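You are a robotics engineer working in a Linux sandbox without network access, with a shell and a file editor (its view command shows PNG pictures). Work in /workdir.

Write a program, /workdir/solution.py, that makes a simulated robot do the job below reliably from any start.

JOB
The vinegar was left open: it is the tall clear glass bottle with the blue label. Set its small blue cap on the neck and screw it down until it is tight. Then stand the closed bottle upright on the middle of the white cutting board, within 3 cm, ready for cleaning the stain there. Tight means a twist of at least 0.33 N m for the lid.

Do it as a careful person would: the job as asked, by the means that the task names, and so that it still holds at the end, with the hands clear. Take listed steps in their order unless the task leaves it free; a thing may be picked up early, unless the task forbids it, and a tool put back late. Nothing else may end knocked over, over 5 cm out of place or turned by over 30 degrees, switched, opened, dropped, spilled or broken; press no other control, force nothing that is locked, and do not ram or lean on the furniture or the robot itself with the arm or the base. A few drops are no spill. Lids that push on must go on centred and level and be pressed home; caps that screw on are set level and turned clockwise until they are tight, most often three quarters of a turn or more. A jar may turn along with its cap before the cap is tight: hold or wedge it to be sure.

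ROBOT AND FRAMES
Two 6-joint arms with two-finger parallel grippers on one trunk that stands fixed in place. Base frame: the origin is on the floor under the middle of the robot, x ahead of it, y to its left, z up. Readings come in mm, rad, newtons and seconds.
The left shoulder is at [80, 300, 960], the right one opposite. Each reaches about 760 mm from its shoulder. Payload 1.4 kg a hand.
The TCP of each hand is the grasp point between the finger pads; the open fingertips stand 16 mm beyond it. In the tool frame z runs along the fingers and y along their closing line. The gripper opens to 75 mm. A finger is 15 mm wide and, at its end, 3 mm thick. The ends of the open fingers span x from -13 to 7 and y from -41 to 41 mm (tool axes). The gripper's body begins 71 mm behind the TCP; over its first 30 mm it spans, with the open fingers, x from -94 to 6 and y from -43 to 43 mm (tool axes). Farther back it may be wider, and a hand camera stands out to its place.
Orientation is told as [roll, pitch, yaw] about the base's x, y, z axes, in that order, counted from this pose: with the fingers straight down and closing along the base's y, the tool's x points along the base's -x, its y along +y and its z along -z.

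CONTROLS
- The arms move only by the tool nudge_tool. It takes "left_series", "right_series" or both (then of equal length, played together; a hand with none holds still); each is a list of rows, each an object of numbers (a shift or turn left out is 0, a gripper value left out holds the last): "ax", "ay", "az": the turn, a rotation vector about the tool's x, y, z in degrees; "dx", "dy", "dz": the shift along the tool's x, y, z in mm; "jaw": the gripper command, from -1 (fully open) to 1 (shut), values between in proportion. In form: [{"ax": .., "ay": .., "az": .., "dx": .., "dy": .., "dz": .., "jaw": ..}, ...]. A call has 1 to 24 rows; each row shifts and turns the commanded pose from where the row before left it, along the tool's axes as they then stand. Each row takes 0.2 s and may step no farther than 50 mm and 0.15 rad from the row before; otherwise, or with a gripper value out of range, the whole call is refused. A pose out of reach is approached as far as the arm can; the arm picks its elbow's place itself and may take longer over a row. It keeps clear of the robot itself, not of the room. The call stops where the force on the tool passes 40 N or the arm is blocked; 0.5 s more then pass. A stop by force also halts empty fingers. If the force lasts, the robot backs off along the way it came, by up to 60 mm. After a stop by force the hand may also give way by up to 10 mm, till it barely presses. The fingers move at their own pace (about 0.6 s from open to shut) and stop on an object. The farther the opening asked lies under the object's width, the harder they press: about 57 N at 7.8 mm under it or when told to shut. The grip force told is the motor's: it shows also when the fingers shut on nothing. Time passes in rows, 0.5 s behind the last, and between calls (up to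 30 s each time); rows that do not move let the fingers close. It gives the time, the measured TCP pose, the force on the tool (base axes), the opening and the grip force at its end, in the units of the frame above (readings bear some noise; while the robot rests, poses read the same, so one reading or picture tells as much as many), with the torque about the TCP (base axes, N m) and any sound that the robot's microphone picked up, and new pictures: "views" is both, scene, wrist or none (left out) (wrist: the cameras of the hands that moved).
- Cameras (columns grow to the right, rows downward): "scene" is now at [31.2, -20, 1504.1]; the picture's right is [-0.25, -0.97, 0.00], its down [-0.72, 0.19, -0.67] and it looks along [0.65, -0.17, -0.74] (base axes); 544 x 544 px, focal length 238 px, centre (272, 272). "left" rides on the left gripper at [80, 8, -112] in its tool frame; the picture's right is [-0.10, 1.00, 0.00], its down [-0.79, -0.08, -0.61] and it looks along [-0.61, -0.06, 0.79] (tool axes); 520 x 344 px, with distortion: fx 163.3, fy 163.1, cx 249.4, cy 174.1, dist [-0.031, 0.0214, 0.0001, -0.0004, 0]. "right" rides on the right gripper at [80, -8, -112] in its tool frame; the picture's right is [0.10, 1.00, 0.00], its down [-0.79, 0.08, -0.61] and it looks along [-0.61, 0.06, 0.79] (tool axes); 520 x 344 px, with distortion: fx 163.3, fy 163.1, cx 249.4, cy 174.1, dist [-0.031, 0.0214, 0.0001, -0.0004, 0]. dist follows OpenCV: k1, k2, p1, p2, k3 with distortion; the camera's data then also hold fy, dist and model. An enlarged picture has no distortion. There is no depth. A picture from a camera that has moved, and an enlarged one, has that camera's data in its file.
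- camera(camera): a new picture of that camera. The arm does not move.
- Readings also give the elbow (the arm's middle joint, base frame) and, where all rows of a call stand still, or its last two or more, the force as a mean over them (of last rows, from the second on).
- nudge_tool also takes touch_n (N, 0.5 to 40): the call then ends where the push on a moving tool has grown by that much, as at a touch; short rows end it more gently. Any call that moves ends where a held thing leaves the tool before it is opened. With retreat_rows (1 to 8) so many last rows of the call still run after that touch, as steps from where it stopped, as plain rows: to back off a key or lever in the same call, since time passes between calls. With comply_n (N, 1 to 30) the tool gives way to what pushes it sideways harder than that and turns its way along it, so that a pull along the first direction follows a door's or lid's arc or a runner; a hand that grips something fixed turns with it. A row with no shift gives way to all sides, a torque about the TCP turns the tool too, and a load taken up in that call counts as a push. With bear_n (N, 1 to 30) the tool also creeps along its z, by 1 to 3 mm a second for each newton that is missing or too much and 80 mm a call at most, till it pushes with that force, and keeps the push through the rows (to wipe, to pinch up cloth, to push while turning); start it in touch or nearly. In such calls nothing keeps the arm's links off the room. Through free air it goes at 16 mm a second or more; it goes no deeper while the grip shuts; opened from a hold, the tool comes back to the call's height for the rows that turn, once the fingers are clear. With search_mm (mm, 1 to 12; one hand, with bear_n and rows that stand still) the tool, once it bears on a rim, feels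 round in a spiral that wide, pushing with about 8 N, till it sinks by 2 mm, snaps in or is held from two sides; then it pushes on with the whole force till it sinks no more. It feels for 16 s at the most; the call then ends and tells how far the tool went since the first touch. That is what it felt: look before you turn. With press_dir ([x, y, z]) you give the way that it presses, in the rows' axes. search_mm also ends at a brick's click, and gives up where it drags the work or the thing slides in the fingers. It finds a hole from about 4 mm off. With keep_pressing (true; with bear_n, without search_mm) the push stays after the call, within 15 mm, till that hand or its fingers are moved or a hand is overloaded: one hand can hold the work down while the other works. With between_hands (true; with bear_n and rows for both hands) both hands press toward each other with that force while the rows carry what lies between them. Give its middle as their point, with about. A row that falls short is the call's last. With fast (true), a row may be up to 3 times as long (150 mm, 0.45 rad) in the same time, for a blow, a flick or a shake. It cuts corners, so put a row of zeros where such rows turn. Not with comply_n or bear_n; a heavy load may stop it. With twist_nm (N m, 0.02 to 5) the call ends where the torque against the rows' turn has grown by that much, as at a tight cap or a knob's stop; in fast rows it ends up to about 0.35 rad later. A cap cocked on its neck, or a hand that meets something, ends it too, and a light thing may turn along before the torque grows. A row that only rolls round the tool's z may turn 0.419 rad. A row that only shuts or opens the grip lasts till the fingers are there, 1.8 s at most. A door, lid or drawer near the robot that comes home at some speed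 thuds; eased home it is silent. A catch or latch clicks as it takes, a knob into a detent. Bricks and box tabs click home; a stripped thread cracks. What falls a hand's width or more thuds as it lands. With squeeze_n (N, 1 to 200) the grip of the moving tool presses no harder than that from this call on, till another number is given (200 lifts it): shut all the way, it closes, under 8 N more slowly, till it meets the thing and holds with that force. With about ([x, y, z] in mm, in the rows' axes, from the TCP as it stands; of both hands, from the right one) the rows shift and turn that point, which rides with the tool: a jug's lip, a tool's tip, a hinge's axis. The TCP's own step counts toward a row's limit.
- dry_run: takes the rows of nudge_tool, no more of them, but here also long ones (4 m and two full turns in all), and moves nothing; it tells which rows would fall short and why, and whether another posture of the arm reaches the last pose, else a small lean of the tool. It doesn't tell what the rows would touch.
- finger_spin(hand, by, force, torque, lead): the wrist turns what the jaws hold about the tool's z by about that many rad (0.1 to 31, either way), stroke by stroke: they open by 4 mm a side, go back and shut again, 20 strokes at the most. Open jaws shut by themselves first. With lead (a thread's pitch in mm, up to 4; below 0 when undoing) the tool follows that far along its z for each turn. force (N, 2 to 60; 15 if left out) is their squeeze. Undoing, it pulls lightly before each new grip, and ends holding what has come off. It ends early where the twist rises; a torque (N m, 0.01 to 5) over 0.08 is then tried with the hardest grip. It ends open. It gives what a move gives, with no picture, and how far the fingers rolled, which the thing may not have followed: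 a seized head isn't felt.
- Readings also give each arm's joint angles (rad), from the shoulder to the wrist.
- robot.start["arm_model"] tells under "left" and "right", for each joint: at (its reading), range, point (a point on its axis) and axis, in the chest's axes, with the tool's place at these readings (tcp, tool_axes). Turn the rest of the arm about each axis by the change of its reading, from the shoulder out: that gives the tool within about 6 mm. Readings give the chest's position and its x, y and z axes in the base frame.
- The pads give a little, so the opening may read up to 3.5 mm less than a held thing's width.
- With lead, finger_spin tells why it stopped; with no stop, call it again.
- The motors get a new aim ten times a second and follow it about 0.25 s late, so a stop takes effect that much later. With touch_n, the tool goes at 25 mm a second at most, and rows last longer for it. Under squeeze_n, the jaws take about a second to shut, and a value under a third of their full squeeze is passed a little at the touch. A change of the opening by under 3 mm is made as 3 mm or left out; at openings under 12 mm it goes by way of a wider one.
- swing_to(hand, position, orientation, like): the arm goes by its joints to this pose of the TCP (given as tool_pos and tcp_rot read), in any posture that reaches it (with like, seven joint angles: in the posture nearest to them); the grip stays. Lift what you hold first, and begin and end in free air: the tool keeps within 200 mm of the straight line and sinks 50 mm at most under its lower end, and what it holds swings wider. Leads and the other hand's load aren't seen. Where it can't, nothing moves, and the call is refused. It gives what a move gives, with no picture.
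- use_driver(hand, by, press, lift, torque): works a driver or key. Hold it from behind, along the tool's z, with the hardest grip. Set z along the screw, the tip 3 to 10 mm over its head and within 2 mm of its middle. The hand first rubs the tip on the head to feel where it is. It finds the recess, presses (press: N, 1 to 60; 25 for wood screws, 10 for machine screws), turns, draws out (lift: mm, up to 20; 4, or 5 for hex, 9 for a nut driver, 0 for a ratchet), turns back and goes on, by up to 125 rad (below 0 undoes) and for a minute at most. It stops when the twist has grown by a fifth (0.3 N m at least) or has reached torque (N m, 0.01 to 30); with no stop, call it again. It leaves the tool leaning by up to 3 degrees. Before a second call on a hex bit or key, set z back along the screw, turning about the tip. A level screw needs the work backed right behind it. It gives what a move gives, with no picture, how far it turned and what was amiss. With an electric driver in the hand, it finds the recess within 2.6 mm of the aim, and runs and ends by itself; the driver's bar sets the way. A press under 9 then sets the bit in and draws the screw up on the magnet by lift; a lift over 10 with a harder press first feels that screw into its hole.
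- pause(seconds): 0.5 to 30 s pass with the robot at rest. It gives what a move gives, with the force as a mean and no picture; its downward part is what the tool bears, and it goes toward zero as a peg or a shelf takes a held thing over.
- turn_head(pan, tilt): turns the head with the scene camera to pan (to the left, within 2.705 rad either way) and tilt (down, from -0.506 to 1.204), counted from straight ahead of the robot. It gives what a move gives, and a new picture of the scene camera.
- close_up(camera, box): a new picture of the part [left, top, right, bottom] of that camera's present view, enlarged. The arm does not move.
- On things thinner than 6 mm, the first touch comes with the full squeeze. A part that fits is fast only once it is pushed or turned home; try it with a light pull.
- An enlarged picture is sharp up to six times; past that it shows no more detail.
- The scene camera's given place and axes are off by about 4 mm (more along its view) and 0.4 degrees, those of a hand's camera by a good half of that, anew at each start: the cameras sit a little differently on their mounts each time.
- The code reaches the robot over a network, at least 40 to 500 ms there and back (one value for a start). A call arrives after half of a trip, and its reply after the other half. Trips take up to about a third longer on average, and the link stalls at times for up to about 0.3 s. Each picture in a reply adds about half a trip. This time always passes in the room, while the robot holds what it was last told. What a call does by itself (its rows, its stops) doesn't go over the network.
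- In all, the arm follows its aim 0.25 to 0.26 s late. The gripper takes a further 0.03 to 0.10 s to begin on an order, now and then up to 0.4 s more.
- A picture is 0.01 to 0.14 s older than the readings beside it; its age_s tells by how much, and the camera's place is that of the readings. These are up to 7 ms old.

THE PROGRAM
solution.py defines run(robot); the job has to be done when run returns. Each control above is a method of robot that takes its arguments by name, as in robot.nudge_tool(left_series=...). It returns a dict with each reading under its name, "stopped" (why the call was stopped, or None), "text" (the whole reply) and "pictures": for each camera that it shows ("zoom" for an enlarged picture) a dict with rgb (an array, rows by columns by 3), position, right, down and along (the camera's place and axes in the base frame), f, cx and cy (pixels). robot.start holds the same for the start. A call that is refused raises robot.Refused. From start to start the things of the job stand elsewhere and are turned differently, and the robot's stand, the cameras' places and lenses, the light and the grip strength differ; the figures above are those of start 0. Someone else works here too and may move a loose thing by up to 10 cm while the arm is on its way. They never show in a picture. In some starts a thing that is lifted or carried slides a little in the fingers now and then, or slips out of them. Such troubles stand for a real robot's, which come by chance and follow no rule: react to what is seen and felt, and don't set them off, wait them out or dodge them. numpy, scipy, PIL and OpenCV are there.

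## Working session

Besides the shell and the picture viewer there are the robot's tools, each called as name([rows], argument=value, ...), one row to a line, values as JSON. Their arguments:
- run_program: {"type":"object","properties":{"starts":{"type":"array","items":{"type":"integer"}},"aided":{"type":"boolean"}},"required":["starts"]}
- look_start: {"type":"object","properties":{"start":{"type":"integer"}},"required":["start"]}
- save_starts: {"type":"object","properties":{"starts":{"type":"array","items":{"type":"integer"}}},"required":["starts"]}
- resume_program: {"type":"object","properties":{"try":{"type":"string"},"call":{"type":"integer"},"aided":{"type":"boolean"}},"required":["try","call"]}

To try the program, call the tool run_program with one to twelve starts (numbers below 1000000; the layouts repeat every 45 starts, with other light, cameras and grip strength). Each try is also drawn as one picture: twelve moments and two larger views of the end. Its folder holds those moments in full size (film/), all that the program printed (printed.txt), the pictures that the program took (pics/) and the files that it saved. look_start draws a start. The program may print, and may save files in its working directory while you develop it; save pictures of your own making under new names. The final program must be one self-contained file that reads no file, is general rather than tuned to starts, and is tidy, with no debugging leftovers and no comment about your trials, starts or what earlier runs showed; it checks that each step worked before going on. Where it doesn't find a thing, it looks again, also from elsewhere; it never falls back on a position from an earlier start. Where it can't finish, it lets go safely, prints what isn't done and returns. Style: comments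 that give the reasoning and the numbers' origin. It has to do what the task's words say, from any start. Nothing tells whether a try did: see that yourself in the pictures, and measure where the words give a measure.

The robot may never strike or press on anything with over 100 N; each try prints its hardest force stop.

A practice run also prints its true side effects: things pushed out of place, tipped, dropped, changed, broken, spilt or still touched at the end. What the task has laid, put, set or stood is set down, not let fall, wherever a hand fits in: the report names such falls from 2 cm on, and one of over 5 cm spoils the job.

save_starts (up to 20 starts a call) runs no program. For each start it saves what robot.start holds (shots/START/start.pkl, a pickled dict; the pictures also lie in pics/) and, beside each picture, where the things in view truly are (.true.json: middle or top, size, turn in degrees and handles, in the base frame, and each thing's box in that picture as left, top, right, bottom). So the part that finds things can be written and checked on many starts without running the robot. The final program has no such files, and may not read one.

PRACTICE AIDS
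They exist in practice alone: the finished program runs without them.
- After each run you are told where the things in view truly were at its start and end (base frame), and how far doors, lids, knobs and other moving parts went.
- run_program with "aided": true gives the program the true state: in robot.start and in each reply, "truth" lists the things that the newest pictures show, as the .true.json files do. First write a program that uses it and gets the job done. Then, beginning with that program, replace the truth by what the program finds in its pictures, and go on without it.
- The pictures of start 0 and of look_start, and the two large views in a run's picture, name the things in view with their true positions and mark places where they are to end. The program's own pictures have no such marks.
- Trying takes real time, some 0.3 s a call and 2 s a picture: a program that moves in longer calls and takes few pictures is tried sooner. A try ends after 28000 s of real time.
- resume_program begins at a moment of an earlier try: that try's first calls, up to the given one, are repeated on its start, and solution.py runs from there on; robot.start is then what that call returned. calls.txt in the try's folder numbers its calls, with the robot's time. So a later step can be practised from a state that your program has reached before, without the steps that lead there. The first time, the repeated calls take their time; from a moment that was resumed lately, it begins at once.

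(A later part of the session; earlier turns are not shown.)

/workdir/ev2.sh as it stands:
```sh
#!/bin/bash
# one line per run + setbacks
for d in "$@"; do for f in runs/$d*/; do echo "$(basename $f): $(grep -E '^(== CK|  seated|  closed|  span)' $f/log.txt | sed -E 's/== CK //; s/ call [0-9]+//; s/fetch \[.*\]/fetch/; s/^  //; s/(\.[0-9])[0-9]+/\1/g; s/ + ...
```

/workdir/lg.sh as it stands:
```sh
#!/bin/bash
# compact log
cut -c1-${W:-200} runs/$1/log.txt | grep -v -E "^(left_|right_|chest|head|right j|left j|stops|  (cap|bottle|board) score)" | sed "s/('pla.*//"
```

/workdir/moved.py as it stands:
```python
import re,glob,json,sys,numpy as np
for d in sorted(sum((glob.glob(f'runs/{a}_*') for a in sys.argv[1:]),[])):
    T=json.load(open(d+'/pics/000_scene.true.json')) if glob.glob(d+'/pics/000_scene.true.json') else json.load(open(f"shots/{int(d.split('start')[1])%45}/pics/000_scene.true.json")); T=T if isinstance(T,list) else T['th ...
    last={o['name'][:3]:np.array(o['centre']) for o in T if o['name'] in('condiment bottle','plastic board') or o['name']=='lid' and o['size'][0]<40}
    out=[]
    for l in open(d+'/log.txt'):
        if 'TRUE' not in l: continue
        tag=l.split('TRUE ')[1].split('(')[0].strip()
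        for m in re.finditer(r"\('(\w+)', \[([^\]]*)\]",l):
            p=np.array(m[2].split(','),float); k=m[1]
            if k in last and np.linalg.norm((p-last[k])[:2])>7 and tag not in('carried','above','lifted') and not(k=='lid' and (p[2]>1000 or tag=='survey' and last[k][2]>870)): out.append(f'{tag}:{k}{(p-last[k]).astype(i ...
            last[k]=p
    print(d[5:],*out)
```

run_program(starts=[33,35,37,38,39,40,41,42,43,1001,2002,3003], aided=true)

```text
start 33: the program ran to its end; ended at 288 s after 223 calls; force stops 0; side effects: none; picture: runs/032_start33/film.png
truly, at the start (base frame, mm): condiment bottle middle [666.0, 46.0, 966.0], turned 160.0 degrees; board top [618.0, -222.0, 861.0], turned 75.0 degrees; plastic board middle [618.0, -222.0, 855.0], turned 75.0 degrees; lid middle [620.0, 180.0, 859.0], turned -90.0 degrees
truly, at the end (base frame, mm): condiment bottle middle [622.0, -228.0, 977.0], turned 124.0 degrees; board top [618.0, -222.0, 861.0], turned 75.0 degrees
truly, parts that move: kettle switch turns from 0 (shut) to 14 (open) degrees: 0 at the start, 0 to 0 on the way, 0 at the end; right pot cupboard door turns from 0 (shut) to 108 (open) degrees: 0 at the start, 0 to 0 on the way, 0 at the end; top drawer unit drawer slides from 0 (shut) to 663 (open) mm: 0 at the start, 0 to 0 on the way, 0 at the end; second drawer unit drawer slides from 0 (shut) to 663 (open) mm: 0 at the start, 0 to 0 on the way, 0 at the end
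Done

start 35: the program ran to its end; ended at 346 s after 230 calls; force stops 0; side effects: none; picture: runs/032_start35/film.png
truly, at the start (base frame, mm): condiment bottle middle [698.0, 28.0, 966.0], turned 155.0 degrees; board top [665.0, -232.0, 861.0], turned 95.0 degrees; lid middle [620.0, 180.0, 859.0], turned -90.0 degrees; plastic board middle [665.0, -232.0, 855.0], turned 95.0 degrees
truly, at the end (base frame, mm): condiment bottle middle [670.0, -229.0, 977.0], turned 123.0 degrees; board top [665.0, -232.0, 861.0], turned 95.0 degrees
truly, parts that move: kettle switch turns from 0 (shut) to 14 (open) degrees: 0 at the start, 0 to 0 on the way, 0 at the end; right pot cupboard door turns from 0 (shut) to 108 (open) degrees: 0 at the start, 0 to 0 on the way, 0 at the end; top drawer unit drawer slides from 0 (shut) to 663 (open) mm: 0 at the start, 0 to 0 on the way, 0 at the end; second drawer unit drawer slides from 0 (shut) to 663 (open) mm: 0 at the start, 0 to 0 on the way, 0 at the end
Done

start 37: the program ran to its end; ended at 363 s after 263 calls; force stops 0; side effects: none; picture: runs/032_start37/film.png
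truly, at the start (base frame, mm): condiment bottle middle [645.0, 29.0, 966.0], turned -44.0 degrees; board top [636.0, -269.0, 861.0], turned -82.0 degrees; plastic board middle [636.0, -269.0, 855.0], turned -82.0 degrees; lid middle [620.0, 130.0, 859.0], turned -90.0 degrees
truly, at the end (base frame, mm): condiment bottle middle [642.0, -274.0, 977.0], turned -83.0 degrees; board top [636.0, -269.0, 861.0], turned -82.0 degrees
truly, parts that move: kettle switch turns from 0 (shut) to 14 (open) degrees: 0 at the start, 0 to 0 on the way, 0 at the end; right pot cupboard door turns from 0 (shut) to 108 (open) degrees: 0 at the start, 0 to 0 on the way, 0 at the end; top drawer unit drawer slides from 0 (shut) to 663 (open) mm: 0 at the start, 0 to 0 on the way, 0 at the end; second drawer unit drawer slides from 0 (shut) to 663 (open) mm: 0 at the start, 0 to 0 on the way, 0 at the end
Done

start 38: the program ran to its end; ended at 431 s after 257 calls; force stops 0; side effects: none; picture: runs/032_start38/film.png
truly, at the start (base frame, mm): condiment bottle middle [678.0, 65.0, 966.0], turned -65.0 degrees; board top [640.0, -203.0, 861.0], turned 78.0 degrees; lid middle [620.0, 230.0, 859.0], turned -90.0 degrees; plastic board middle [640.0, -203.0, 855.0], turned 78.0 degrees
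truly, at the end (base frame, mm): condiment bottle middle [644.0, -202.0, 977.0], turned -92.0 degrees; board top [640.0, -203.0, 861.0], turned 78.0 degrees
truly, parts that move: top drawer unit drawer slides from 0 (shut) to 663 (open) mm: 0 at the start, 0 to 0 on the way, 0 at the end; kettle switch turns from 0 (shut) to 14 (open) degrees: 0 at the start, 0 to 0 on the way, 0 at the end; right pot cupboard door turns from 0 (shut) to 108 (open) degrees: 0 at the start, 0 to 0 on the way, 0 at the end; second drawer unit drawer slides from 0 (shut) to 663 (open) mm: 0 at the start, 0 to 0 on the way, 0 at the end
Done

start 39: the program ran to its end; ended at 278 s after 229 calls; force stops 0; side effects: none; picture: runs/032_start39/film.png
truly, at the start (base frame, mm): condiment bottle middle [655.0, 120.0, 966.0], turned -94.0 degrees; board top [581.0, -244.0, 861.0], turned -74.0 degrees; plastic board middle [581.0, -244.0, 855.0], turned -74.0 degrees; lid middle [570.0, 180.0, 859.0], turned -90.0 degrees; top drawer unit drawer middle [773.0, -340.0, 726.0], slid to 0.0 (shut 0.0, open 663.0); left pot cupboard door middle [489.0, 409.0, 460.0], turned to 0.0 degrees (shut 0.0, open 108.0)
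truly, at the end (base frame, mm): condiment bottle middle [589.0, -239.0, 977.0], turned -127.0 degrees; board top [581.0, -244.0, 861.0], turned -74.0 degrees; plastic board middle [581.0, -244.0, 855.0], turned -74.0 degrees; lid middle [589.0, -239.0, 1089.0], turned -30.0 degrees
truly, parts that move: top drawer unit drawer slides from 0 (shut) to 663 (open) mm: 0 at the start, 0 to 0 on the way, 0 at the end; left pot cupboard door turns from 0 (shut) to 108 (open) degrees: 0 at the start, 0 to 0 on the way, 0 at the end; kettle switch turns from 0 (shut) to 14 (open) degrees: 0 at the start, 0 to 0 on the way, 0 at the end; right pot cupboard door turns from 0 (shut) to 108 (open) degrees: 0 at the start, 0 to 0 on the way, 0 at the end; second drawer unit drawer slides from 0 (shut) to 663 (open) mm: 0 at the start, 0 to 0 on the way, 0 at the end
Done

start 40: the program ran to its end; ended at 322 s after 226 calls; force stops 0; side effects: none; picture: runs/032_start40/film.png
truly, at the start (base frame, mm): condiment bottle middle [646.0, 90.0, 966.0], turned -72.0 degrees; board top [663.0, -240.0, 861.0], turned 88.0 degrees; lid middle [620.0, 230.0, 859.0], turned -90.0 degrees; plastic board middle [663.0, -240.0, 855.0], turned 88.0 degrees
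truly, at the end (base frame, mm): condiment bottle middle [667.0, -234.0, 977.0], turned -98.0 degrees; board top [663.0, -240.0, 861.0], turned 88.0 degrees
truly, parts that move: top drawer unit drawer slides from 0 (shut) to 663 (open) mm: 0 at the start, 0 to 0 on the way, 0 at the end; kettle switch turns from 0 (shut) to 14 (open) degrees: 0 at the start, 0 to 0 on the way, 0 at the end; right pot cupboard door turns from 0 (shut) to 108 (open) degrees: 0 at the start, 0 to 0 on the way, 0 at the end; second drawer unit drawer slides from 0 (shut) to 663 (open) mm: 0 at the start, 0 to 0 on the way, 0 at the end
Done

start 41: the program ran to its end; ended at 349 s after 228 calls; force stops 0; side effects: none; picture: runs/032_start41/film.png
truly, at the start (base frame, mm): condiment bottle middle [712.0, 71.0, 966.0], turned 166.0 degrees; board top [614.0, -177.0, 861.0], turned 91.0 degrees; plastic board middle [614.0, -177.0, 855.0], turned 91.0 degrees; lid middle [620.0, 180.0, 859.0], turned -90.0 degrees
truly, at the end (base frame, mm): condiment bottle middle [617.0, -172.0, 977.0], turned 146.0 degrees; board top [614.0, -177.0, 861.0], turned 91.0 degrees
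truly, parts that move: kettle switch turns from 0 (shut) to 14 (open) degrees: 0 at the start, 0 to 0 on the way, 0 at the end; right pot cupboard door turns from 0 (shut) to 108 (open) degrees: 0 at the start, 0 to 0 on the way, 0 at the end; top drawer unit drawer slides from 0 (shut) to 663 (open) mm: 0 at the start, 0 to 0 on the way, 0 at the end
Done

start 42: the program ran to its end; ended at 363 s after 224 calls; force stops 0; side effects: none; picture: runs/032_start42/film.png
truly, at the start (base frame, mm): condiment bottle middle [629.0, 73.0, 966.0], turned -143.0 degrees; board top [614.0, -181.0, 861.0], turned 96.0 degrees; plastic board middle [614.0, -181.0, 855.0], turned 96.0 degrees; lid middle [620.0, 180.0, 859.0], turned -90.0 degrees
truly, at the end (base frame, mm): condiment bottle middle [619.0, -181.0, 977.0], turned -173.0 degrees; board top [614.0, -181.0, 861.0], turned 96.0 degrees
truly, parts that move: kettle switch turns from 0 (shut) to 14 (open) degrees: 0 at the start, 0 to 0 on the way, 0 at the end; right pot cupboard door turns from 0 (shut) to 108 (open) degrees: 0 at the start, 0 to 0 on the way, 0 at the end; top drawer unit drawer slides from 0 (shut) to 663 (open) mm: 0 at the start, 0 to 0 on the way, 0 at the end
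Done

start 43: the program ran to its end; ended at 233 s after 197 calls; force stops 0; side effects: none; picture: runs/032_start43/film.png
truly, at the start (base frame, mm): condiment bottle middle [597.0, 69.0, 966.0], turned -146.0 degrees; board top [609.0, -203.0, 861.0], turned 97.0 degrees; plastic board middle [609.0, -203.0, 855.0], turned 97.0 degrees; lid middle [620.0, 180.0, 859.0], turned -90.0 degrees
truly, at the end (base frame, mm): condiment bottle middle [611.0, -205.0, 977.0], turned -171.0 degrees; board top [609.0, -203.0, 861.0], turned 98.0 degrees
truly, parts that move: kettle switch turns from 0 (shut) to 14 (open) degrees: 0 at the start, 0 to 0 on the way, 0 at the end; right pot cupboard door turns from 0 (shut) to 108 (open) degrees: 0 at the start, 0 to 0 on the way, 0 at the end; top drawer unit drawer slides from 0 (shut) to 663 (open) mm: 0 at the start, 0 to 0 on the way, 0 at the end; second drawer unit drawer slides from 0 (shut) to 663 (open) mm: 0 at the start, 0 to 0 on the way, 0 at the end
Done

start 1001: the program ran to its end; ended at 321 s after 217 calls; force stops 0; side effects: none; picture: runs/032_start1001/film.png
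truly, at the start (base frame, mm): condiment bottle middle [598.0, 112.0, 966.0], turned -41.0 degrees; board top [610.0, -263.0, 861.0], turned 100.0 degrees; plastic board middle [610.0, -263.0, 855.0], turned 100.0 degrees; lid middle [620.0, 230.0, 859.0], turned -90.0 degrees
truly, at the end (base frame, mm): condiment bottle middle [606.0, -268.0, 977.0], turned -69.0 degrees; board top [610.0, -263.0, 861.0], turned 100.0 degrees; lid middle [606.0, -268.0, 1088.0], turned -20.0 degrees; plastic board middle [610.0, -263.0, 855.0], turned 100.0 degrees
truly, parts that move: kettle switch turns from 0 (shut) to 14 (open) degrees: 0 at the start, 0 to 0 on the way, 0 at the end; right pot cupboard door turns from 0 (shut) to 108 (open) degrees: 0 at the start, 0 to 0 on the way, 0 at the end; top drawer unit drawer slides from 0 (shut) to 663 (open) mm: 0 at the start, 0 to 0 on the way, 0 at the end; second drawer unit drawer slides from 0 (shut) to 663 (open) mm: 0 at the start, 0 to 0 on the way, 0 at the end
Done

start 2002: the program ran to its end; ended at 403 s after 283 calls; force stops 0; side effects: none; picture: runs/032_start2002/film.png
truly, at the start (base frame, mm): condiment bottle middle [657.0, 46.0, 966.0], turned 157.0 degrees; board top [665.0, -176.0, 861.0], turned -91.0 degrees; lid middle [620.0, 180.0, 859.0], turned -90.0 degrees; plastic board middle [665.0, -176.0, 855.0], turned -91.0 degrees
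truly, at the end (base frame, mm): condiment bottle middle [673.0, -178.0, 977.0], turned 131.0 degrees; board top [665.0, -176.0, 861.0], turned -91.0 degrees
truly, parts that move: kettle switch turns from 0 (shut) to 14 (open) degrees: 0 at the start, 0 to 0 on the way, 0 at the end; right pot cupboard door turns from 0 (shut) to 108 (open) degrees: 0 at the start, 0 to 0 on the way, 0 at the end; top drawer unit drawer slides from 0 (shut) to 663 (open) mm: 0 at the start, 0 to 0 on the way, 0 at the end; second drawer unit drawer slides from 0 (shut) to 663 (open) mm: 0 at the start, 0 to 0 on the way, 0 at the end
Done

start 3003: the program ran to its end; ended at 249 s after 220 calls; force stops 0; side effects: none; picture: runs/032_start3003/film.png
truly, at the start (base frame, mm): condiment bottle middle [666.0, 46.0, 966.0], turned 160.0 degrees; board top [618.0, -222.0, 861.0], turned 75.0 degrees; plastic board middle [618.0, -222.0, 855.0], turned 75.0 degrees; lid middle [620.0, 180.0, 859.0], turned -90.0 degrees
truly, at the end (base frame, mm): condiment bottle middle [623.0, -221.0, 977.0], turned 130.0 degrees; board top [618.0, -222.0, 861.0], turned 75.0 degrees
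truly, parts that move: kettle switch turns from 0 (shut) to 14 (open) degrees: 0 at the start, 0 to 0 on the way, 0 at the end; right pot cupboard door turns from 0 (shut) to 108 (open) degrees: 0 at the start, 0 to 0 on the way, 0 at the end; top drawer unit drawer slides from 0 (shut) to 663 (open) mm: 0 at the start, 0 to 0 on the way, 0 at the end; second drawer unit drawer slides from 0 (shut) to 663 (open) mm: 0 at the start, 0 to 0 on the way, 0 at the end
Done
```

```bash
cd /workdir; ./ev2.sh 032; python3 moved.py 032
```

```text
032_start1001: pick close pick span 80 15 -55 seated? [ 0.9 -0.2 14.7] 0.4  closed? [ 0.6 0.3 11.5] [1.1 1.0] deliver 
032_start2002: fetch close pick span 80 15 -55 seated? [ 1.7 -0.2 14.6] 0.3  closed? [ 0.9 0.1 11.3] [1.1 0.5] deliver setback deliver setback deliver 
     SETBACK the bottle slipped from the fingers
        TRUE setback ('con', [591.0, 77.0, 967.0], 153.0, 0) ('lid', [591.0, 77.0, 1078.0], 0.0, 0) 
     SETBACK the bottle slipped from the fingers
        TRUE setback ('con', [602.0, 43.0, 967.0], 152.0, 0) ('lid', [602.0, 43.0, 1078.0], -1.0, 0) 
032_start3003: fetch close pick span 80 15 -55 seated? [ 1.3 -0.1 14.5] 0.3  closed? [ 0.2 0.1 11.3] [1.2 0.4] deliver 
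032_start33: fetch close pick span 80 15 -55 seated? [ 0.9 -0.2 14.5] 0.7  closed? [ 0.3 0.0 11.2] [1.4 0.2] deliver 
032_start35: fetch close pick span 70 5 -55 seated? [-0.0 -0.0 14.8] 0.1  closed? [ 1.4 -1.2 11.9] [-0.0 -0.2 ] deliver 
032_start37: fetch close pick span 80 10 -60 seated? [ 1.2 -0.3 14.8] 0.3  closed? [ 2.3 -6.2 11.4] [ 1.0 -2.4] deliver setback deliver 
     SETBACK the right hand was stopped: stopped (right hand): the held thing left the tool; the commanded pose is now the measured one
        TRUE setback ('con', [570.0, -3.0, 968.0], -55.0, 3) ('lid', [573.0, -7.0, 1078.0], -1.0, 3) 
032_start38: fetch setback fetch close pick span 75 10 -60 seated? [ 0.5 -0.0 14.7] 0.1  closed? [ 0.3 -0.1 11.6] [0.9 0.3 ] deliver 
     SETBACK the bottle slipped from the fingers
        TRUE setback ('con', [676.0, 64.0, 966.0], -64.0, 0) ('lid', [620.0, 230.0, 859.0], -90.0, 0) 
032_start39: fetch close pick span 75 10 -60 seated? [ 1.0 -0.7 15.1] 0.1  closed? [ 0.2 0.1 11.3] [ 1.6 -0.0] deliver 
032_start40: fetch close pick span 75 10 -60 seated? [ 1.7 -0.5 14.6 ] 1.2  closed? [ 0.0 0.1 11.5] [1.3 0.6] deliver 
032_start41: fetch close pick span 80 15 -55 seated? [ 1.4 -0.3 14.7] 0.0  closed? [ 0.3 -0.1 11.3] [ 1.2 -0.6] deliver 
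032_start42: fetch close pick span 80 15 -55 seated? [ 1.2 0.1 14.6] 0.6  closed? [-0.2 0.0 11.5] [1.1 0.2] deliver 
032_start43: close pick span 80 15 -55 seated? [ 1.2 -0.1 14.5] 1.3  closed? [ 0.4 0.2 11.4] [1.2 0.7 ] deliver 
032_start1001
032_start2002 setback:con[ 10 -32 -30]
032_start3003
032_start33
032_start35
032_start37 setback:con[  3 -26 -27]
032_start38
032_start39
032_start40
032_start41
032_start42
032_start43 picked:lid[-6  4 26]
```

```bash
cd /workdir; W=170 ./lg.sh 032_start2002 | awk '/CK deliver/{f=1} f' | grep -v -E "^cal|  fit" | head -90
```

```text
== CK deliver call 182
183 266s r [507. -13. 988.] h45 l70 e [ 1.2 -0.   0.3] a [ 0.2  0.1 -0.3] ld 0.1 Fz -0.5 Tz -0.01 o 75.0   
186 269s r [545.  27. 988.] h45 l70 e [ 0.4  0.1 -0.1] a [-0.1 -0.1  0.1] ld 0.1 Fz -1.0 Tz 0.05 o 75.0   
189 271s r [560.  42. 939.] h45 l70 e [-0.6  0.2  1.1] a [ 0.1 -0.1  0.2] ld 0.1 Fz 1.1 Tz 0.01 o 75.0   
190 274s r [602.  85. 939.] h45 l70 e [-0.   0.1  0.6] a [-0.1 -0.2 -0. ] ld 0.1 Fz -1.2 Tz 0.05 o 75.0   
grip right 64.0 52.1 [601.6  86.  938.6] 
192 277s r [602.  86. 939.] h45 l70 e [ 0.3 -0.3  0.5] a [-0. -0.  0.] ld 0.1 Fz 0.0 Tz 0.02 o 64.0   
   TRUE took bottle ('con', [594.0, 79.0, 966.0], 155.0, 0) ('lid', [594.0, 79.0, 1078.0], 2.0, 0) 
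194 279s r [603.  83. 945.] h45 l70 e [ 1.2 -2.3 -9.1] a [-0.3  0.4 -0.2] ld 6.1 Fz -11.3 Tz -0.04 o 64.0   
195 280s r [ 613.   95. 1033.] h45 l81 e [11.2  9.  78.9] a [ 6.  -9.2  0.1] ld 6.6 Fz -1.3 Tz 0.0 o 55.6   
SETBACK the bottle slipped from the fingers
   TRUE setback ('con', [591.0, 77.0, 967.0], 153.0, 0) ('lid', [591.0, 77.0, 1078.0], 0.0, 0) 
== CK setback call 196
open right 74.8 [ 613.3   99.3 1048.4] 
198 283s r [ 613.  100. 1048.] h46 l84 e [-0.2  0.3 -0.3] a [ 0.  0. -0.] ld 0.1 Fz 0.1 Tz 0.0 o 74.8   
open left 75.0 [320.3 402.3 980.9] 
200 286s l [319. 400. 983.] h10 l36 e [-1.  -0.2  3.3] a [ 0.4 -0.5 -0. ] ld 0.1 Fz 2.3 Tz -0.02 o 75.0   
open right 74.8 [ 613.1   99.6 1048.2] 
202 289s r [ 564.   50. 1055.] h45 l84 e [-0.1  0.4 -1. ] a [-0.1 -0.1 -0.3] ld 0.1 Fz 1.0 Tz -0.06 o 74.8   
203 291s r [ 515.    1. 1058.] h46 l84 e [-0.1  1.4  1.3] a [ 0.2 -0.  -0.2] ld 0.1 Fz 0.0 Tz -0.07 o 74.8   
205 297s r [ 270. -499.  978.] h-10 l35 e [-0.   0.6 -1.6] a [0.3 0.2 0.1] ld 0.1 Fz -2.2 Tz 0.09 o 74.8   
SURVEY edge 516.0 board (array([ 677.79, -174.51]), np.float64(-0.03490658503988659)) ring [ 599.5   79.  1066. ] capped True cap None
   TRUE survey ('con', [593.0, 75.0, 966.0], 153.0, 0) ('lid', [593.0, 75.0, 1078.0], 0.0, 0)
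== CK deliver call 209
210 308s r [503. -18. 987.] h45 l70 e [-0.8 -0.9 -1.3] a [ 0.1  0.1 -0. ] ld 0.1 Fz 0.3 Tz -0.05 o 74.8   
213 310s r [543.  22. 987.] h45 l70 e [-0.3 -0.6 -0.8] a [-0.1 -0.3  0. ] ld 0.1 Fz -0.9 Tz 0.06 o 74.8   
216 313s r [558.  37. 940.] h45 l70 e [-0.5 -0.5  1.7] a [-0.1 -0.3 -0. ] ld 0.1 Fz 2.2 Tz 0.07 o 74.8   
217 316s r [601.  80. 940.] h45 l70 e [ 0.6 -0.2  1.6] a [ 0.2 -0.4  0.1] ld 0.1 Fz 0.1 Tz 0.03 o 74.8   
grip right 63.6 52.2 [600.5  81.2 939.4] 
219 319s r [601.  81. 940.] h45 l70 e [ 0.4 -0.4  0.5] a [ 0.  -0.1  0. ] ld 0.1 Fz -0.6 Tz 0.03 o 63.6   
   TRUE took bottle ('con', [593.0, 75.0, 967.0], 153.0, 0) ('lid', [593.0, 75.0, 1078.0], -1.0, 0) 
221 321s r [602.  79. 946.] h45 l69 e [ 0.7 -1.7 -8.9] a [-0.5  0.6 -0.1] ld 6.1 Fz -10.9 Tz -0.08 o 63.6   
222 322s r [601.  81. 948.] h45 l70 e [-0.5  0.2 -6.6] a [-0.3  0.6 -0. ] ld 6.6 Fz -9.1 Tz 0.05 o 63.6   
223 323s r [601.  80. 950.] h45 l70 e [-0.1 -0.6 -5.4] a [-0.2  0.4 -0. ] ld 6.9 Fz -9.4 Tz 0.03 o 63.6   
224 324s r [600.  80. 950.] h45 l70 e [-0.6 -1.1 -4.6] a [-0.3  0.6 -0. ] ld 7.2 Fz -10.1 Tz -0.03 o 63.6   
225 325s r [601.  81. 976.] h45 l70 e [ 0.1 -0.   1.1] a [ 0.  0. -0.] ld 7.4 Fz -11.1 Tz 0.01 o 63.6   
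   TRUE lifted ('con', [592.0, 75.0, 997.0], 153.0, 1) ('lid', [594.0, 76.0, 1108.0], -1.0, 1) 
227 326s r [ 618.   52. 1006.] h42 l76 e [ 7.3  3.  31.6] a [ 2.7 -4.7 -0.3] ld 7.4 Fz -5.8 Tz 0.01 o 65.2   
SETBACK the bottle slipped from the fingers
   TRUE setback ('con', [602.0, 43.0, 967.0], 152.0, 0) ('lid', [602.0, 43.0, 1078.0], -1.0, 0) 
== CK setback call 228
open right 74.6 [ 623.4   54.2 1062. ] 
230 329s r [ 624.   55. 1064.] h41 l85 e [0.8 0.5 2. ] a [ 0.2 -0.5  0. ] ld 0.1 Fz 0.7 Tz 0.0 o 74.6   
open left 75.0 [318.3 398.8 981.9] 
232 332s l [319. 401. 980.] h10 l35 e [-1.2  1.1  0.4] a [ 0.1  0.  -0.2] ld 0.1 Fz -2.4 Tz 0.02 o 75.0   
open right 74.6 [ 624.2   54.8 1063.8] 
234 336s r [ 571.    9. 1072.] h41 l85 e [-0.5  0.7  0. ] a [-0.1 -0.1 -0.3] ld 0.1 Fz 0.8 Tz -0.04 o 74.6   
235 337s r [ 518.  -38. 1072.] h41 l85 e [-1.1  0.3  0.3] a [ 0.2 -0.1 -0.3] ld 0.1 Fz 0.4 Tz -0.05 o 74.6   
236 343s r [ 271. -500.  979.] h-9 l35 e [ 1.4 -0.5 -0.9] a [0.4 0.1 0.1] ld 0.1 Fz -1.5 Tz -0.02 o 74.6   
SURVEY edge 516.0 board (array([ 677.79, -174.51]), np.float64(-0.03490658503988659)) ring [ 611.5   47.5 1066. ] capped True cap None
   TRUE survey ('con', [603.0, 43.0, 966.0], 152.0, 0)
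== CK deliver call 240
241 353s r [513. -45. 987.] h42 l70 e [ 1.3 -2.1 -0.6] a [ 0.2  0.1 -0.1] ld 0.1 Fz -0.8 Tz -0.04 o 74.6   
244 356s r [552.  -7. 989.] h42 l70 e [ 0.2 -1.1  0.7] a [-0.  -0.1  0.2] ld 0.1 Fz -0.1 Tz 0.03 o 74.6   
247 358s r [567.   8. 937.] h42 l70 e [-1.1 -0.5 -1.3] a [ 0.   0.  -0.1] ld 0.1 Fz 0.9 Tz 0.03 o 74.6   
248 361s r [613.  48. 940.] h42 l70 e [ 0.1 -0.6  1.5] a [ 0.2 -0.3  0.1] ld 0.1 Fz -0.1 Tz 0.04 o 74.6   
grip right 64.0 51.7 [612.8  49.2 939.5] 
250 364s r [613.  49. 940.] h42 l70 e [ 0.4 -0.7  0.8] a [ 0.  -0.1  0.1] ld 0.1 Fz 0.1 Tz -0.01 o 64.0   
   TRUE took bottle ('con', [603.0, 43.0, 967.0], 152.0, 0) ('lid', [603.0, 43.0, 1078.0], -1.0, 0) 
252 366s r [614.  47. 946.] h42 l70 e [ 0.7 -1.6 -9.7] a [-0.4  0.5 -0.2] ld 6.1 Fz -10.0 Tz -0.06 o 64.0   
253 367s r [612.  47. 948.] h42 l69 e [-1.3 -1.5 -7.2] a [-0.6  0.9 -0.1] ld 6.6 Fz -12.8 Tz -0.07 o 64.0   
254 368s r [613.  47. 952.] h42 l70 e [ 0.2 -1.1 -3.5] a [-0.2  0.5 -0.1] ld 7.0 Fz -11.1 Tz 0.0 o 64.0   
255 369s r [613.  48. 973.] h42 l70 e [ 0.  -0.1 -2.7] a [-0.   0.1 -0. ] ld 7.2 Fz -11.7 Tz -0.03 o 64.0   
   TRUE lifted ('con', [602.0, 43.0, 994.0], 152.0, 1) ('lid', [604.0, 43.0, 1105.0], -1.0, 1) 
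257 370s r [623.  15. 975.] h39 l70 e [ 0.4 -1.5 -0.6] a [-0.1 -0.   0.1] ld 7.3 Fz -7.6 Tz 0.05 o 64.0   
258 372s r [632. -18. 971.] h36 l70 e [-0.6 -2.6 -4.4] a [-0.3  0.6 -0.3] ld 7.3 Fz -7.2 Tz 0.04 o 64.0   
259 372s r [642. -48. 976.] h33 l71 e [ 0.8 -1.4  1. ] a [ 0.2 -0.2 -0.1] ld 7.6 Fz -7.8 Tz 0.01 o 64.0   
260 374s r [650. -81. 973.] h30 l70 e [-1.  -2.2 -2.3] a [-0.1  0.3 -0.1] ld 7.5 Fz -8.4 Tz 0.04 o 64.0   
261 375s r [ 661. -111.  979.] h28 l71 e [ 0.4 -0.7  3.7] a [ 0.1 -0.3  0.2] ld 7.7 Fz -10.6 Tz 0.0 o 64.0   
262 376s r [ 670. -142.  975.] h24 l70 e [ 0.4 -0.6 -0.3] a [ 0.  -0.3 -0.3] ld 7.5 Fz -7.2 Tz 0.04 o 64.0   
263 377s r [ 679. -175.  966.] h22 l69 e [-0.6 -1.7 -8.9] a [-0.1  0.9 -0.1] ld 7.5 Fz -9.1 Tz 0.0 o 64.0   
264 378s r [ 682. -174.  978.] h21 l71 e [ 2.1 -0.1  3.1] a [ 0.1 -0.7 -0.1] ld 8.0 Fz -11.2 Tz 0.02 o 64.0   
   TRUE carried ('con', [672.0, -180.0, 1002.0], 131.0, 0) 
266 379s r [ 681. -174.  969.] h22 l71 e [ 1.3 -0.8  2.9] a [ 0.2 -0.8  0. ] ld 7.8 Fz -4.7 Tz -0.08 o 64.0   
267 380s r [ 679. -173.  953.] h22 l70 e [-0.1  0.3 -3.7] a [0.  0.2 0.2] ld 7.8 Fz -4.6 Tz 0.04 o 64.0   
268 381s r [ 682. -175.  952.] h22 l72 e [ 2.9 -1.2  4.7] a [ 0.3 -1.3 -0.1] ld 7.8 Fz -3.6 Tz -0.05 o 64.0   
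   TRUE lowered ('con', [672.0, -179.0, 978.0], 131.0, 1) 
270 383s r [ 684. -175.  952.] h22 l71 e [ 1.6 -0.6  1.7] a [ 0.1 -0.4 -0.2] ld 5.9 Fz -5.3 Tz -0.06 o 64.0   
271 384s r [ 684. -175.  952.] h22 l71 e [ 1.2 -0.3  1.9] a [ 0.1 -0.3 -0.1] ld 4.0 Fz -4.3 Tz -0.11 o 64.0   
272 385s r [ 683. -174.  950.] h22 l70 e [ 0.5  0.7 -0.3] a [-0.1 -0.2  0. ] ld 2.1 Fz -0.4 Tz 0.0 o 64.0   
273 386s r [ 683. -175.  950.] h22 l70 e [ 0.5 -0.4 -0.2] a [-0.1 -0.1 -0.1] ld 0.1 Fz -1.6 Tz -0.04 o 64.0   
274 388s r [ 683. -175.  949.] h22 l70 e [-0.2  0.6 -1. ] a [-0.  -0.   0.1] ld 0.1 Fz -0.8 Tz 0.03 o 64.0   
   TRUE set down ('con', [673.0, -178.0, 978.0], 131.0, 0) 
open right 75.0 [ 682.9 -174.7  949.1] 
277 392s r [ 618. -200.  957.] h21 l70 e [ 0.5  0.2 -0.4] a [ 0.2 -0.1 -0.3] ld 0.1 Fz -1.4 Tz -0.01 o 75.0   
278 394s r [ 554. -227.  991.] h21 l71 e [ 0.8 -0.6  0.6] a [ 0.2 -0.5 -0.2] ld 0.1 Fz -0.5 Tz -0.07 o 75.0   
279 398s r [ 269. -500.  978.] h-10 l35 e [-1.  -0.  -2.3] a [ 0.4  0.3 -0.1] ld 0.1 Fz -2.1 Tz -0.04 o 75.0   
SURVEY edge 516.0 board (array([ 674.8 , -174.41]), np.float64(-0.03490658503988659)) ring [ 680.71 -175.66 1077.  ] capped True cap None
   TRUE survey ('con', [673.0, -178.0, 977.0], 131.0, 0)
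```

```bash
cd /workdir; W=190 ./lg.sh 032_start37 | awk '/closed/{f=1} f' | grep -v -E "^cal" | head -50;  ./lg.sh 032_start37 | grep -B6 "closed?"
```

```text
  closed? [ 2.38 -6.29 11.42] [ 1.05 -2.41]
open left 74.8 [ 574.8   25.9 1081.8] 
169 226s l [ 538.   85. 1087.] h-59 l65 e [-0.7 -0.9 -2.9] a [0.1 0.4 0.2] ld 0.0 Fz -1.9 Tz 0.15 o 74.8   
170 228s l [ 502.  145. 1090.] h-59 l65 e [-0.4 -0.6  0.7] a [ 0.1 -0.2  0.2] ld 0.0 Fz 2.4 Tz 0.07 o 74.8   
171 233s l [319. 399. 982.] h9 l35 e [-1.4 -1.2  2.1] a [-0.2 -0.4 -0.1] ld 0.0 Fz 1.6 Tz 0.0 o 74.8   
open right 74.8 [574.5  29.6 939.5] 
173 236s r [562. -40. 943.] h80 l70 e [ 0.3 -0.7 -4.9] a [-0.2  0.3 -0.1] ld -0.0 Fz -0.7 Tz -0.03 o 74.8   
174 238s r [ 550. -108.  987.] h80 l70 e [ 0.4 -0.3 -3. ] a [-0.5  0.4  0. ] ld -0.0 Fz -2.8 Tz -0.04 o 74.8   
175 244s r [ 270. -499.  977.] h-9 l34 e [-0.1  0.9 -2.6] a [0.4 0.5 0.2] ld -0.0 Fz -1.3 Tz 0.01 o 74.8   
SURVEY edge 518.0 board (array([ 648.24, -268.92]), np.float64(0.13962634015954636)) ring [ 577.5   28.  1066. ] capped True cap None
   TRUE survey ('con', [567.0, 23.0, 966.0], -48.0, 0)
== CK deliver call 179
180 253s r [478. -64. 985.] h42 l70 e [ 0.4 -0.6 -3. ] a [-0.2  0.5 -0. ] ld -0.0 Fz -0.6 Tz -0.01 o 74.8   
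  fit 16 screwed_cap [ 572.7    33.24 1077.76] [-4.8   5.24 -0.24] [0. 0.] 0.84 [1. 1. 1.]
183 255s r [519. -26. 984.] h42 l70 e [ 1.1 -0.2 -3.8] a [-0.   0.2  0. ] ld -0.0 Fz -1.1 Tz 0.06 o 74.8   
184 257s r [519. -26. 986.] h43 l70 e [ 0.4 -0.1 -2.5] a [-0.1  0.3  0.1] ld 0.1 Fz -3.0 Tz 0.03 o 74.8   
  fit 17 screwed_cap [ 577.35   26.74 1078.88] [-0.15 -1.26  0.88] [0. 0.] 0.81 [1. 1. 1.]
187 260s r [535. -11. 937.] h42 l70 e [ 0.4 -0.  -0.5] a [ 0.  -0.  -0.1] ld 0.1 Fz 1.1 Tz 0.0 o 74.8   
188 262s r [579.  30. 938.] h43 l70 e [0.5 0.3 0.1] a [ 0.3 -0.1  0.2] ld 0.1 Fz 0.4 Tz 0.03 o 74.8   
grip right 65.5 55.5 [580.1  29.6 938.5] 
190 266s r [581.  29. 939.] h42 l70 e [ 0.7 -0.9  0.1] a [-0.  -0.  -0.1] ld 0.1 Fz -0.2 Tz -0.02 o 65.5   
   TRUE took bottle ('con', [568.0, 23.0, 967.0], -49.0, 0) ('lid', [568.0, 23.0, 1078.0], 6.0, 0) 
192 267s r [580.  28. 943.] h42 l69 e [ -1.   -0.8 -11. ] a [-0.1  0.7 -0. ] ld 6.0 Fz -12.4 Tz 0.03 o 65.5   
193 268s r [580.  27. 949.] h42 l69 e [-0.5 -1.2 -4.4] a [-0.5  0.5 -0.3] ld 6.7 Fz -10.3 Tz 0.05 o 65.5   
194 269s r [580.  28. 971.] h42 l69 e [-0.7 -0.3 -3. ] a [-0.4  0.7  0.1] ld 6.9 Fz -11.0 Tz -0.01 o 65.5   
   TRUE lifted ('con', [567.0, 23.0, 995.0], -48.0, 2) ('lid', [569.0, 25.0, 1106.0], 6.0, 2) 
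STOP time_s: 270.9
stopped (right hand): the held thing left the tool; the commanded pose is now the measured one
SETBACK the right hand was stopped: stopped (right hand): the held thing left the tool; the commanded pose is now the measured one
   TRUE setback ('con', [570.0, -3.0, 968.0], -55.0, 3) ('lid', [573.0, -7.0, 1078.0], -1.0, 3) 
== CK setback call 197
open right 74.8 [ 599.6    4.8 1061. ] 
199 274s r [ 599.    5. 1061.] h39 l83 e [-0.2  0.5 -0. ] a [-0.  -0.   0.1] ld 0.1 Fz 0.1 Tz 0.01 o 74.8   
open left 74.8 [317.7 398.5 980.9] 
201 276s l [321. 399. 980.] h9 l35 e [ 1.3 -0.5 -0.5] a [-0.6  0.1 -0.4] ld 0.0 Fz -2.7 Tz 0.05 o 74.8   
open right 74.8 [ 599.4    5.4 1061.1] 
203 280s r [ 545.  -38. 1070.] h39 l84 e [-0.2  0.8  0.6] a [ 0.2 -0.  -0.1] ld 0.1 Fz 0.9 Tz -0.1 o 74.8   
204 282s r [ 491.  -82. 1073.] h39 l84 e [0.4 0.1 3.6] a [ 0.2 -0.4 -0.1] ld 0.1 Fz 0.9 Tz -0.08 o 74.8   
205 286s r [ 271. -498.  978.] h-9 l34 e [ 0.7  1.8 -2.3] a [0.6 0.4 0.1] ld 0.1 Fz -1.5 Tz 0.0 o 74.8   
SURVEY edge 518.0 board (array([ 648.24, -268.92]), np.float64(0.13962634015954636)) ring [ 577.5    7.  1066. ] capped True cap None
   TRUE survey ('con', [567.0, 2.0, 966.0], -55.0, 0)
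== CK deliver call 209
210 295s r [476. -79. 989.] h41 l70 e [0.8 1.6 0.7] a [ 0.2 -0.3  0.2] ld 0.1 Fz 1.9 Tz -0.05 o 74.8   
  fit 18 screwed_cap [ 578.53    8.   1077.43] [ 1.03  1.   -0.57] [0. 0.] 0.85 [1. 1. 1.]
213 298s r [517. -44. 987.] h41 l70 e [-0.1  1.2 -1. ] a [-0.2  0.1 -0. ] ld 0.1 Fz 0.3 Tz 0.02 o 74.8   
  fit 19 screwed_cap [ 576.62    6.49 1078.12] [-0.88 -0.51  0.12] [0. 0.] 0.80 [1. 1. 1.]
216 301s r [534. -30. 937.] h41 l70 e [ 0.4  1.  -1.4] a [-0.2  0.3 -0. ] ld 0.1 Fz 1.5 Tz 0.03 o 74.8   
217 303s r [579.   8. 939.] h41 l70 e [-0.  -0.6  0.5] a [ 0.2 -0.1  0.1] ld 0.1 Fz 0.0 Tz 0.08 o 74.8   
grip right 64.7 56.2 [579.1   7.9 938.5] 
219 306s r [580.   7. 939.] h40 l70 e [ 0.6 -1.1  0.3] a [-0.  -0.1 -0.1] ld 0.1 Fz -0.1 Tz -0.04 o 64.7   
161 218s r [575.  29. 940.] h80 l70 e [ 0.6 -0.5 -0.1] a [ 0.1  0.  -0.2] ld -0.0 Fz 1.5 Tz 0.18 o 64.7   
162 220s l [ 575.   26. 1084.] h-59 l65 e [ 0.2  0.  -0.1] a [ 0.2 -0.3 -0.2] ld 0.0 Fz -1.2 Tz 0.1 o 30.8   
open left 47.6 [ 575.2   25.9 1082.1] 
   TRUE stroke ('con', [568.0, 23.0, 967.0], -48.0, 1) ('lid', [569.0, 23.0, 1078.0], 6.0, 1) 
  fit 14 cap [ 574.46   27.4  1077.62] [-0.81  0.76 -1.02] [ 1.05 -2.41] 0.70 [0.93 1.   0.93 1.  ]
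  fit 15 ring [ 572.08   33.69 1066.2 ] [-2.23  6.38  0.11] [0. 0.] 0.67 [1.   1.   0.64 1.  ]
  closed? [ 2.38 -6.29 11.42] [ 1.05 -2.41]
```

```bash
cd /workdir; ls runs/032_start33/pics | head -20; ls runs/032_start33/pics | wc -l; head -c 1500 runs/032_start33/calls.txt; du -sh runs; df -h /workdir | tail -1
```

```text
000_left.json
000_left.png
000_right.json
000_right.png
000_scene.json
000_scene.png
001_left.json
001_left.png
005_left.json
005_left.png
007_left.json
007_left.png
008_right.json
008_right.png
012_right.json
012_right.png
015_right.json
015_right.png
016_scene.json
016_scene.png
160
1 0.2 s camera
2 2.2 s nudge_tool
3 5.9 s nudge_tool
4 6.2 s camera
5 9.4 s nudge_tool
6 9.6 s camera
7 10.0 s camera
8 11.9 s nudge_tool
9 15.7 s nudge_tool
10 15.9 s camera
11 19.4 s nudge_tool
12 19.6 s camera
13 21.1 s turn_head
14 21.4 s close_up
15 21.9 s close_up
16 23.5 s camera
17 27.7 s nudge_tool
18 27.9 s camera
19 28.5 s close_up
20 30.4 s nudge_tool
21 30.6 s camera
22 30.9 s close_up
23 32.8 s nudge_tool
24 35.1 s nudge_tool
25 36.5 s nudge_tool
26 38.2 s nudge_tool
27 38.4 s camera
28 39.5 s swing_to
29 40.5 s swing_to
30 41.4 s swing_to
31 42.3 s swing_to
32 43.3 s swing_to
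33 43.5 s camera
34 44.6 s swing_to
35 45.7 s swing_to
36 46.7 s swing_to
37 46.9 s camera
38 48.0 s swing_to
39 48.9 s swing_to
40 49.8 s swing_to
41 50.0 s camera
42 51.1 s swing_to
43 52.0 s swing_to
44 52.9 s swing_to
45 53.8 s swing_to
46 55.6 s nudge_tool
47 55.8 s camera
48 57.0 s nudge_tool
49 59.3 s nudge_tool
50 61.1 s nudge_tool
51 65.2 s nudge_tool
52 66.4 s turn_head
53 66.7 s close_up
54 67.1 s close_up
55 68.9 s camera
56 74.5 s nudge_tool
57 74.7 s camera
58 75.1 s close_up
59 77.0 s nudge_tool
60 78.7 s nudge_tool
61 78.9 s camera
62 79.3 s close_up
63 81.1 s nudge_tool
64 83.4 s nudge_tool
65 85.1 s nudge_tool
66 86.8 s nudge_tool
67 87.0 s camera
68 90.3 s nudge_tool
69 90.5 s camera
70 92.4 s nudge_tool
71 92.6 s camera
72 92.9 s close_up
73 94.8 s nudge_tool
74 95.0 s camera
75 95.3 s close_up
76 97.2 s nudge_tool
77 98.9 s nudge_tool
78 100.8 s nudge_tool
79 102.6 s n2.6G	runs
/dev/vda        252G  4.1G   78G   6% /
```

View /workdir/runs/032_start37/film.png

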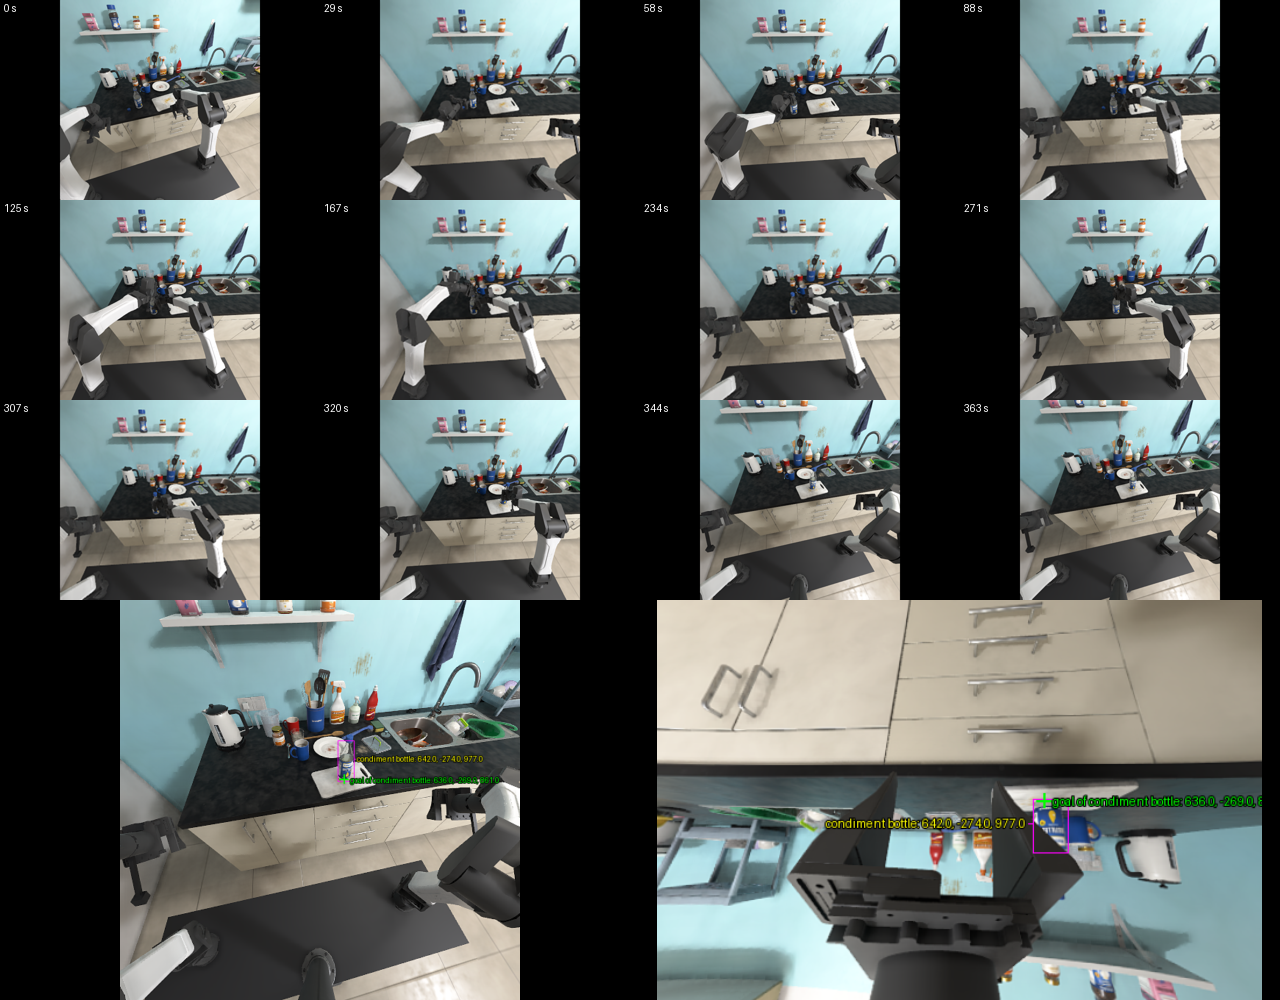

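```bash
cd /workdir; for f in runs/031_*/log.txt runs/032_*/log.txt; do echo "$(dirname $f | cut -c10-): $(grep -E '^  twist|^open left 4' $f | sed -E 's/^open.*/|/; s/  twist -?[0-9]+ //; s/0\././' | tr '\n' ' ' | rev | cut -c1-130 | rev)"; done
```

```text
start16: 
start17: 
start18: 
start20: 
start21: 
start22: 
start23: 
start25: 
start26: 
start27: 
start29: 
start30: 
start1001: 
start2002: 
start3003: 
start33: 
start35: 
start37: 
start38: 
start39: 
start40: 
start41: 
start42: 
start43: bash: rev: command not found
bash: rev: command not found
bash: rev: command not found
bash: rev: command not found
bash: rev: command not found
bash: rev: command not found
bash: rev: command not found
bash: rev: command not found
bash: rev: command not found
bash: rev: command not found
bash: rev: command not found
bash: rev: command not found
bash: rev: command not found
bash: rev: command not found
bash: rev: command not found
bash: rev: command not found
bash: rev: command not found
bash: rev: command not found
bash: rev: command not found
bash: rev: command not found
bash: rev: command not found
bash: rev: command not found
bash: rev: command not found
bash: rev: command not found
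bash: rev: command not found
bash: rev: command not found
bash: rev: command not found
bash: rev: command not found
bash: rev: command not found
bash: rev: command not found
bash: rev: command not found
bash: rev: command not found
bash: rev: command not found
bash: rev: command not found
bash: rev: command not found
bash: rev: command not found
bash: rev: command not found
bash: rev: command not found
bash: rev: command not found
bash: rev: command not found
bash: rev: command not found
bash: rev: command not found
bash: rev: command not found
bash: rev: command not found
bash: rev: command not found
bash: rev: command not found
bash: rev: command not found
bash: rev: command not found
```

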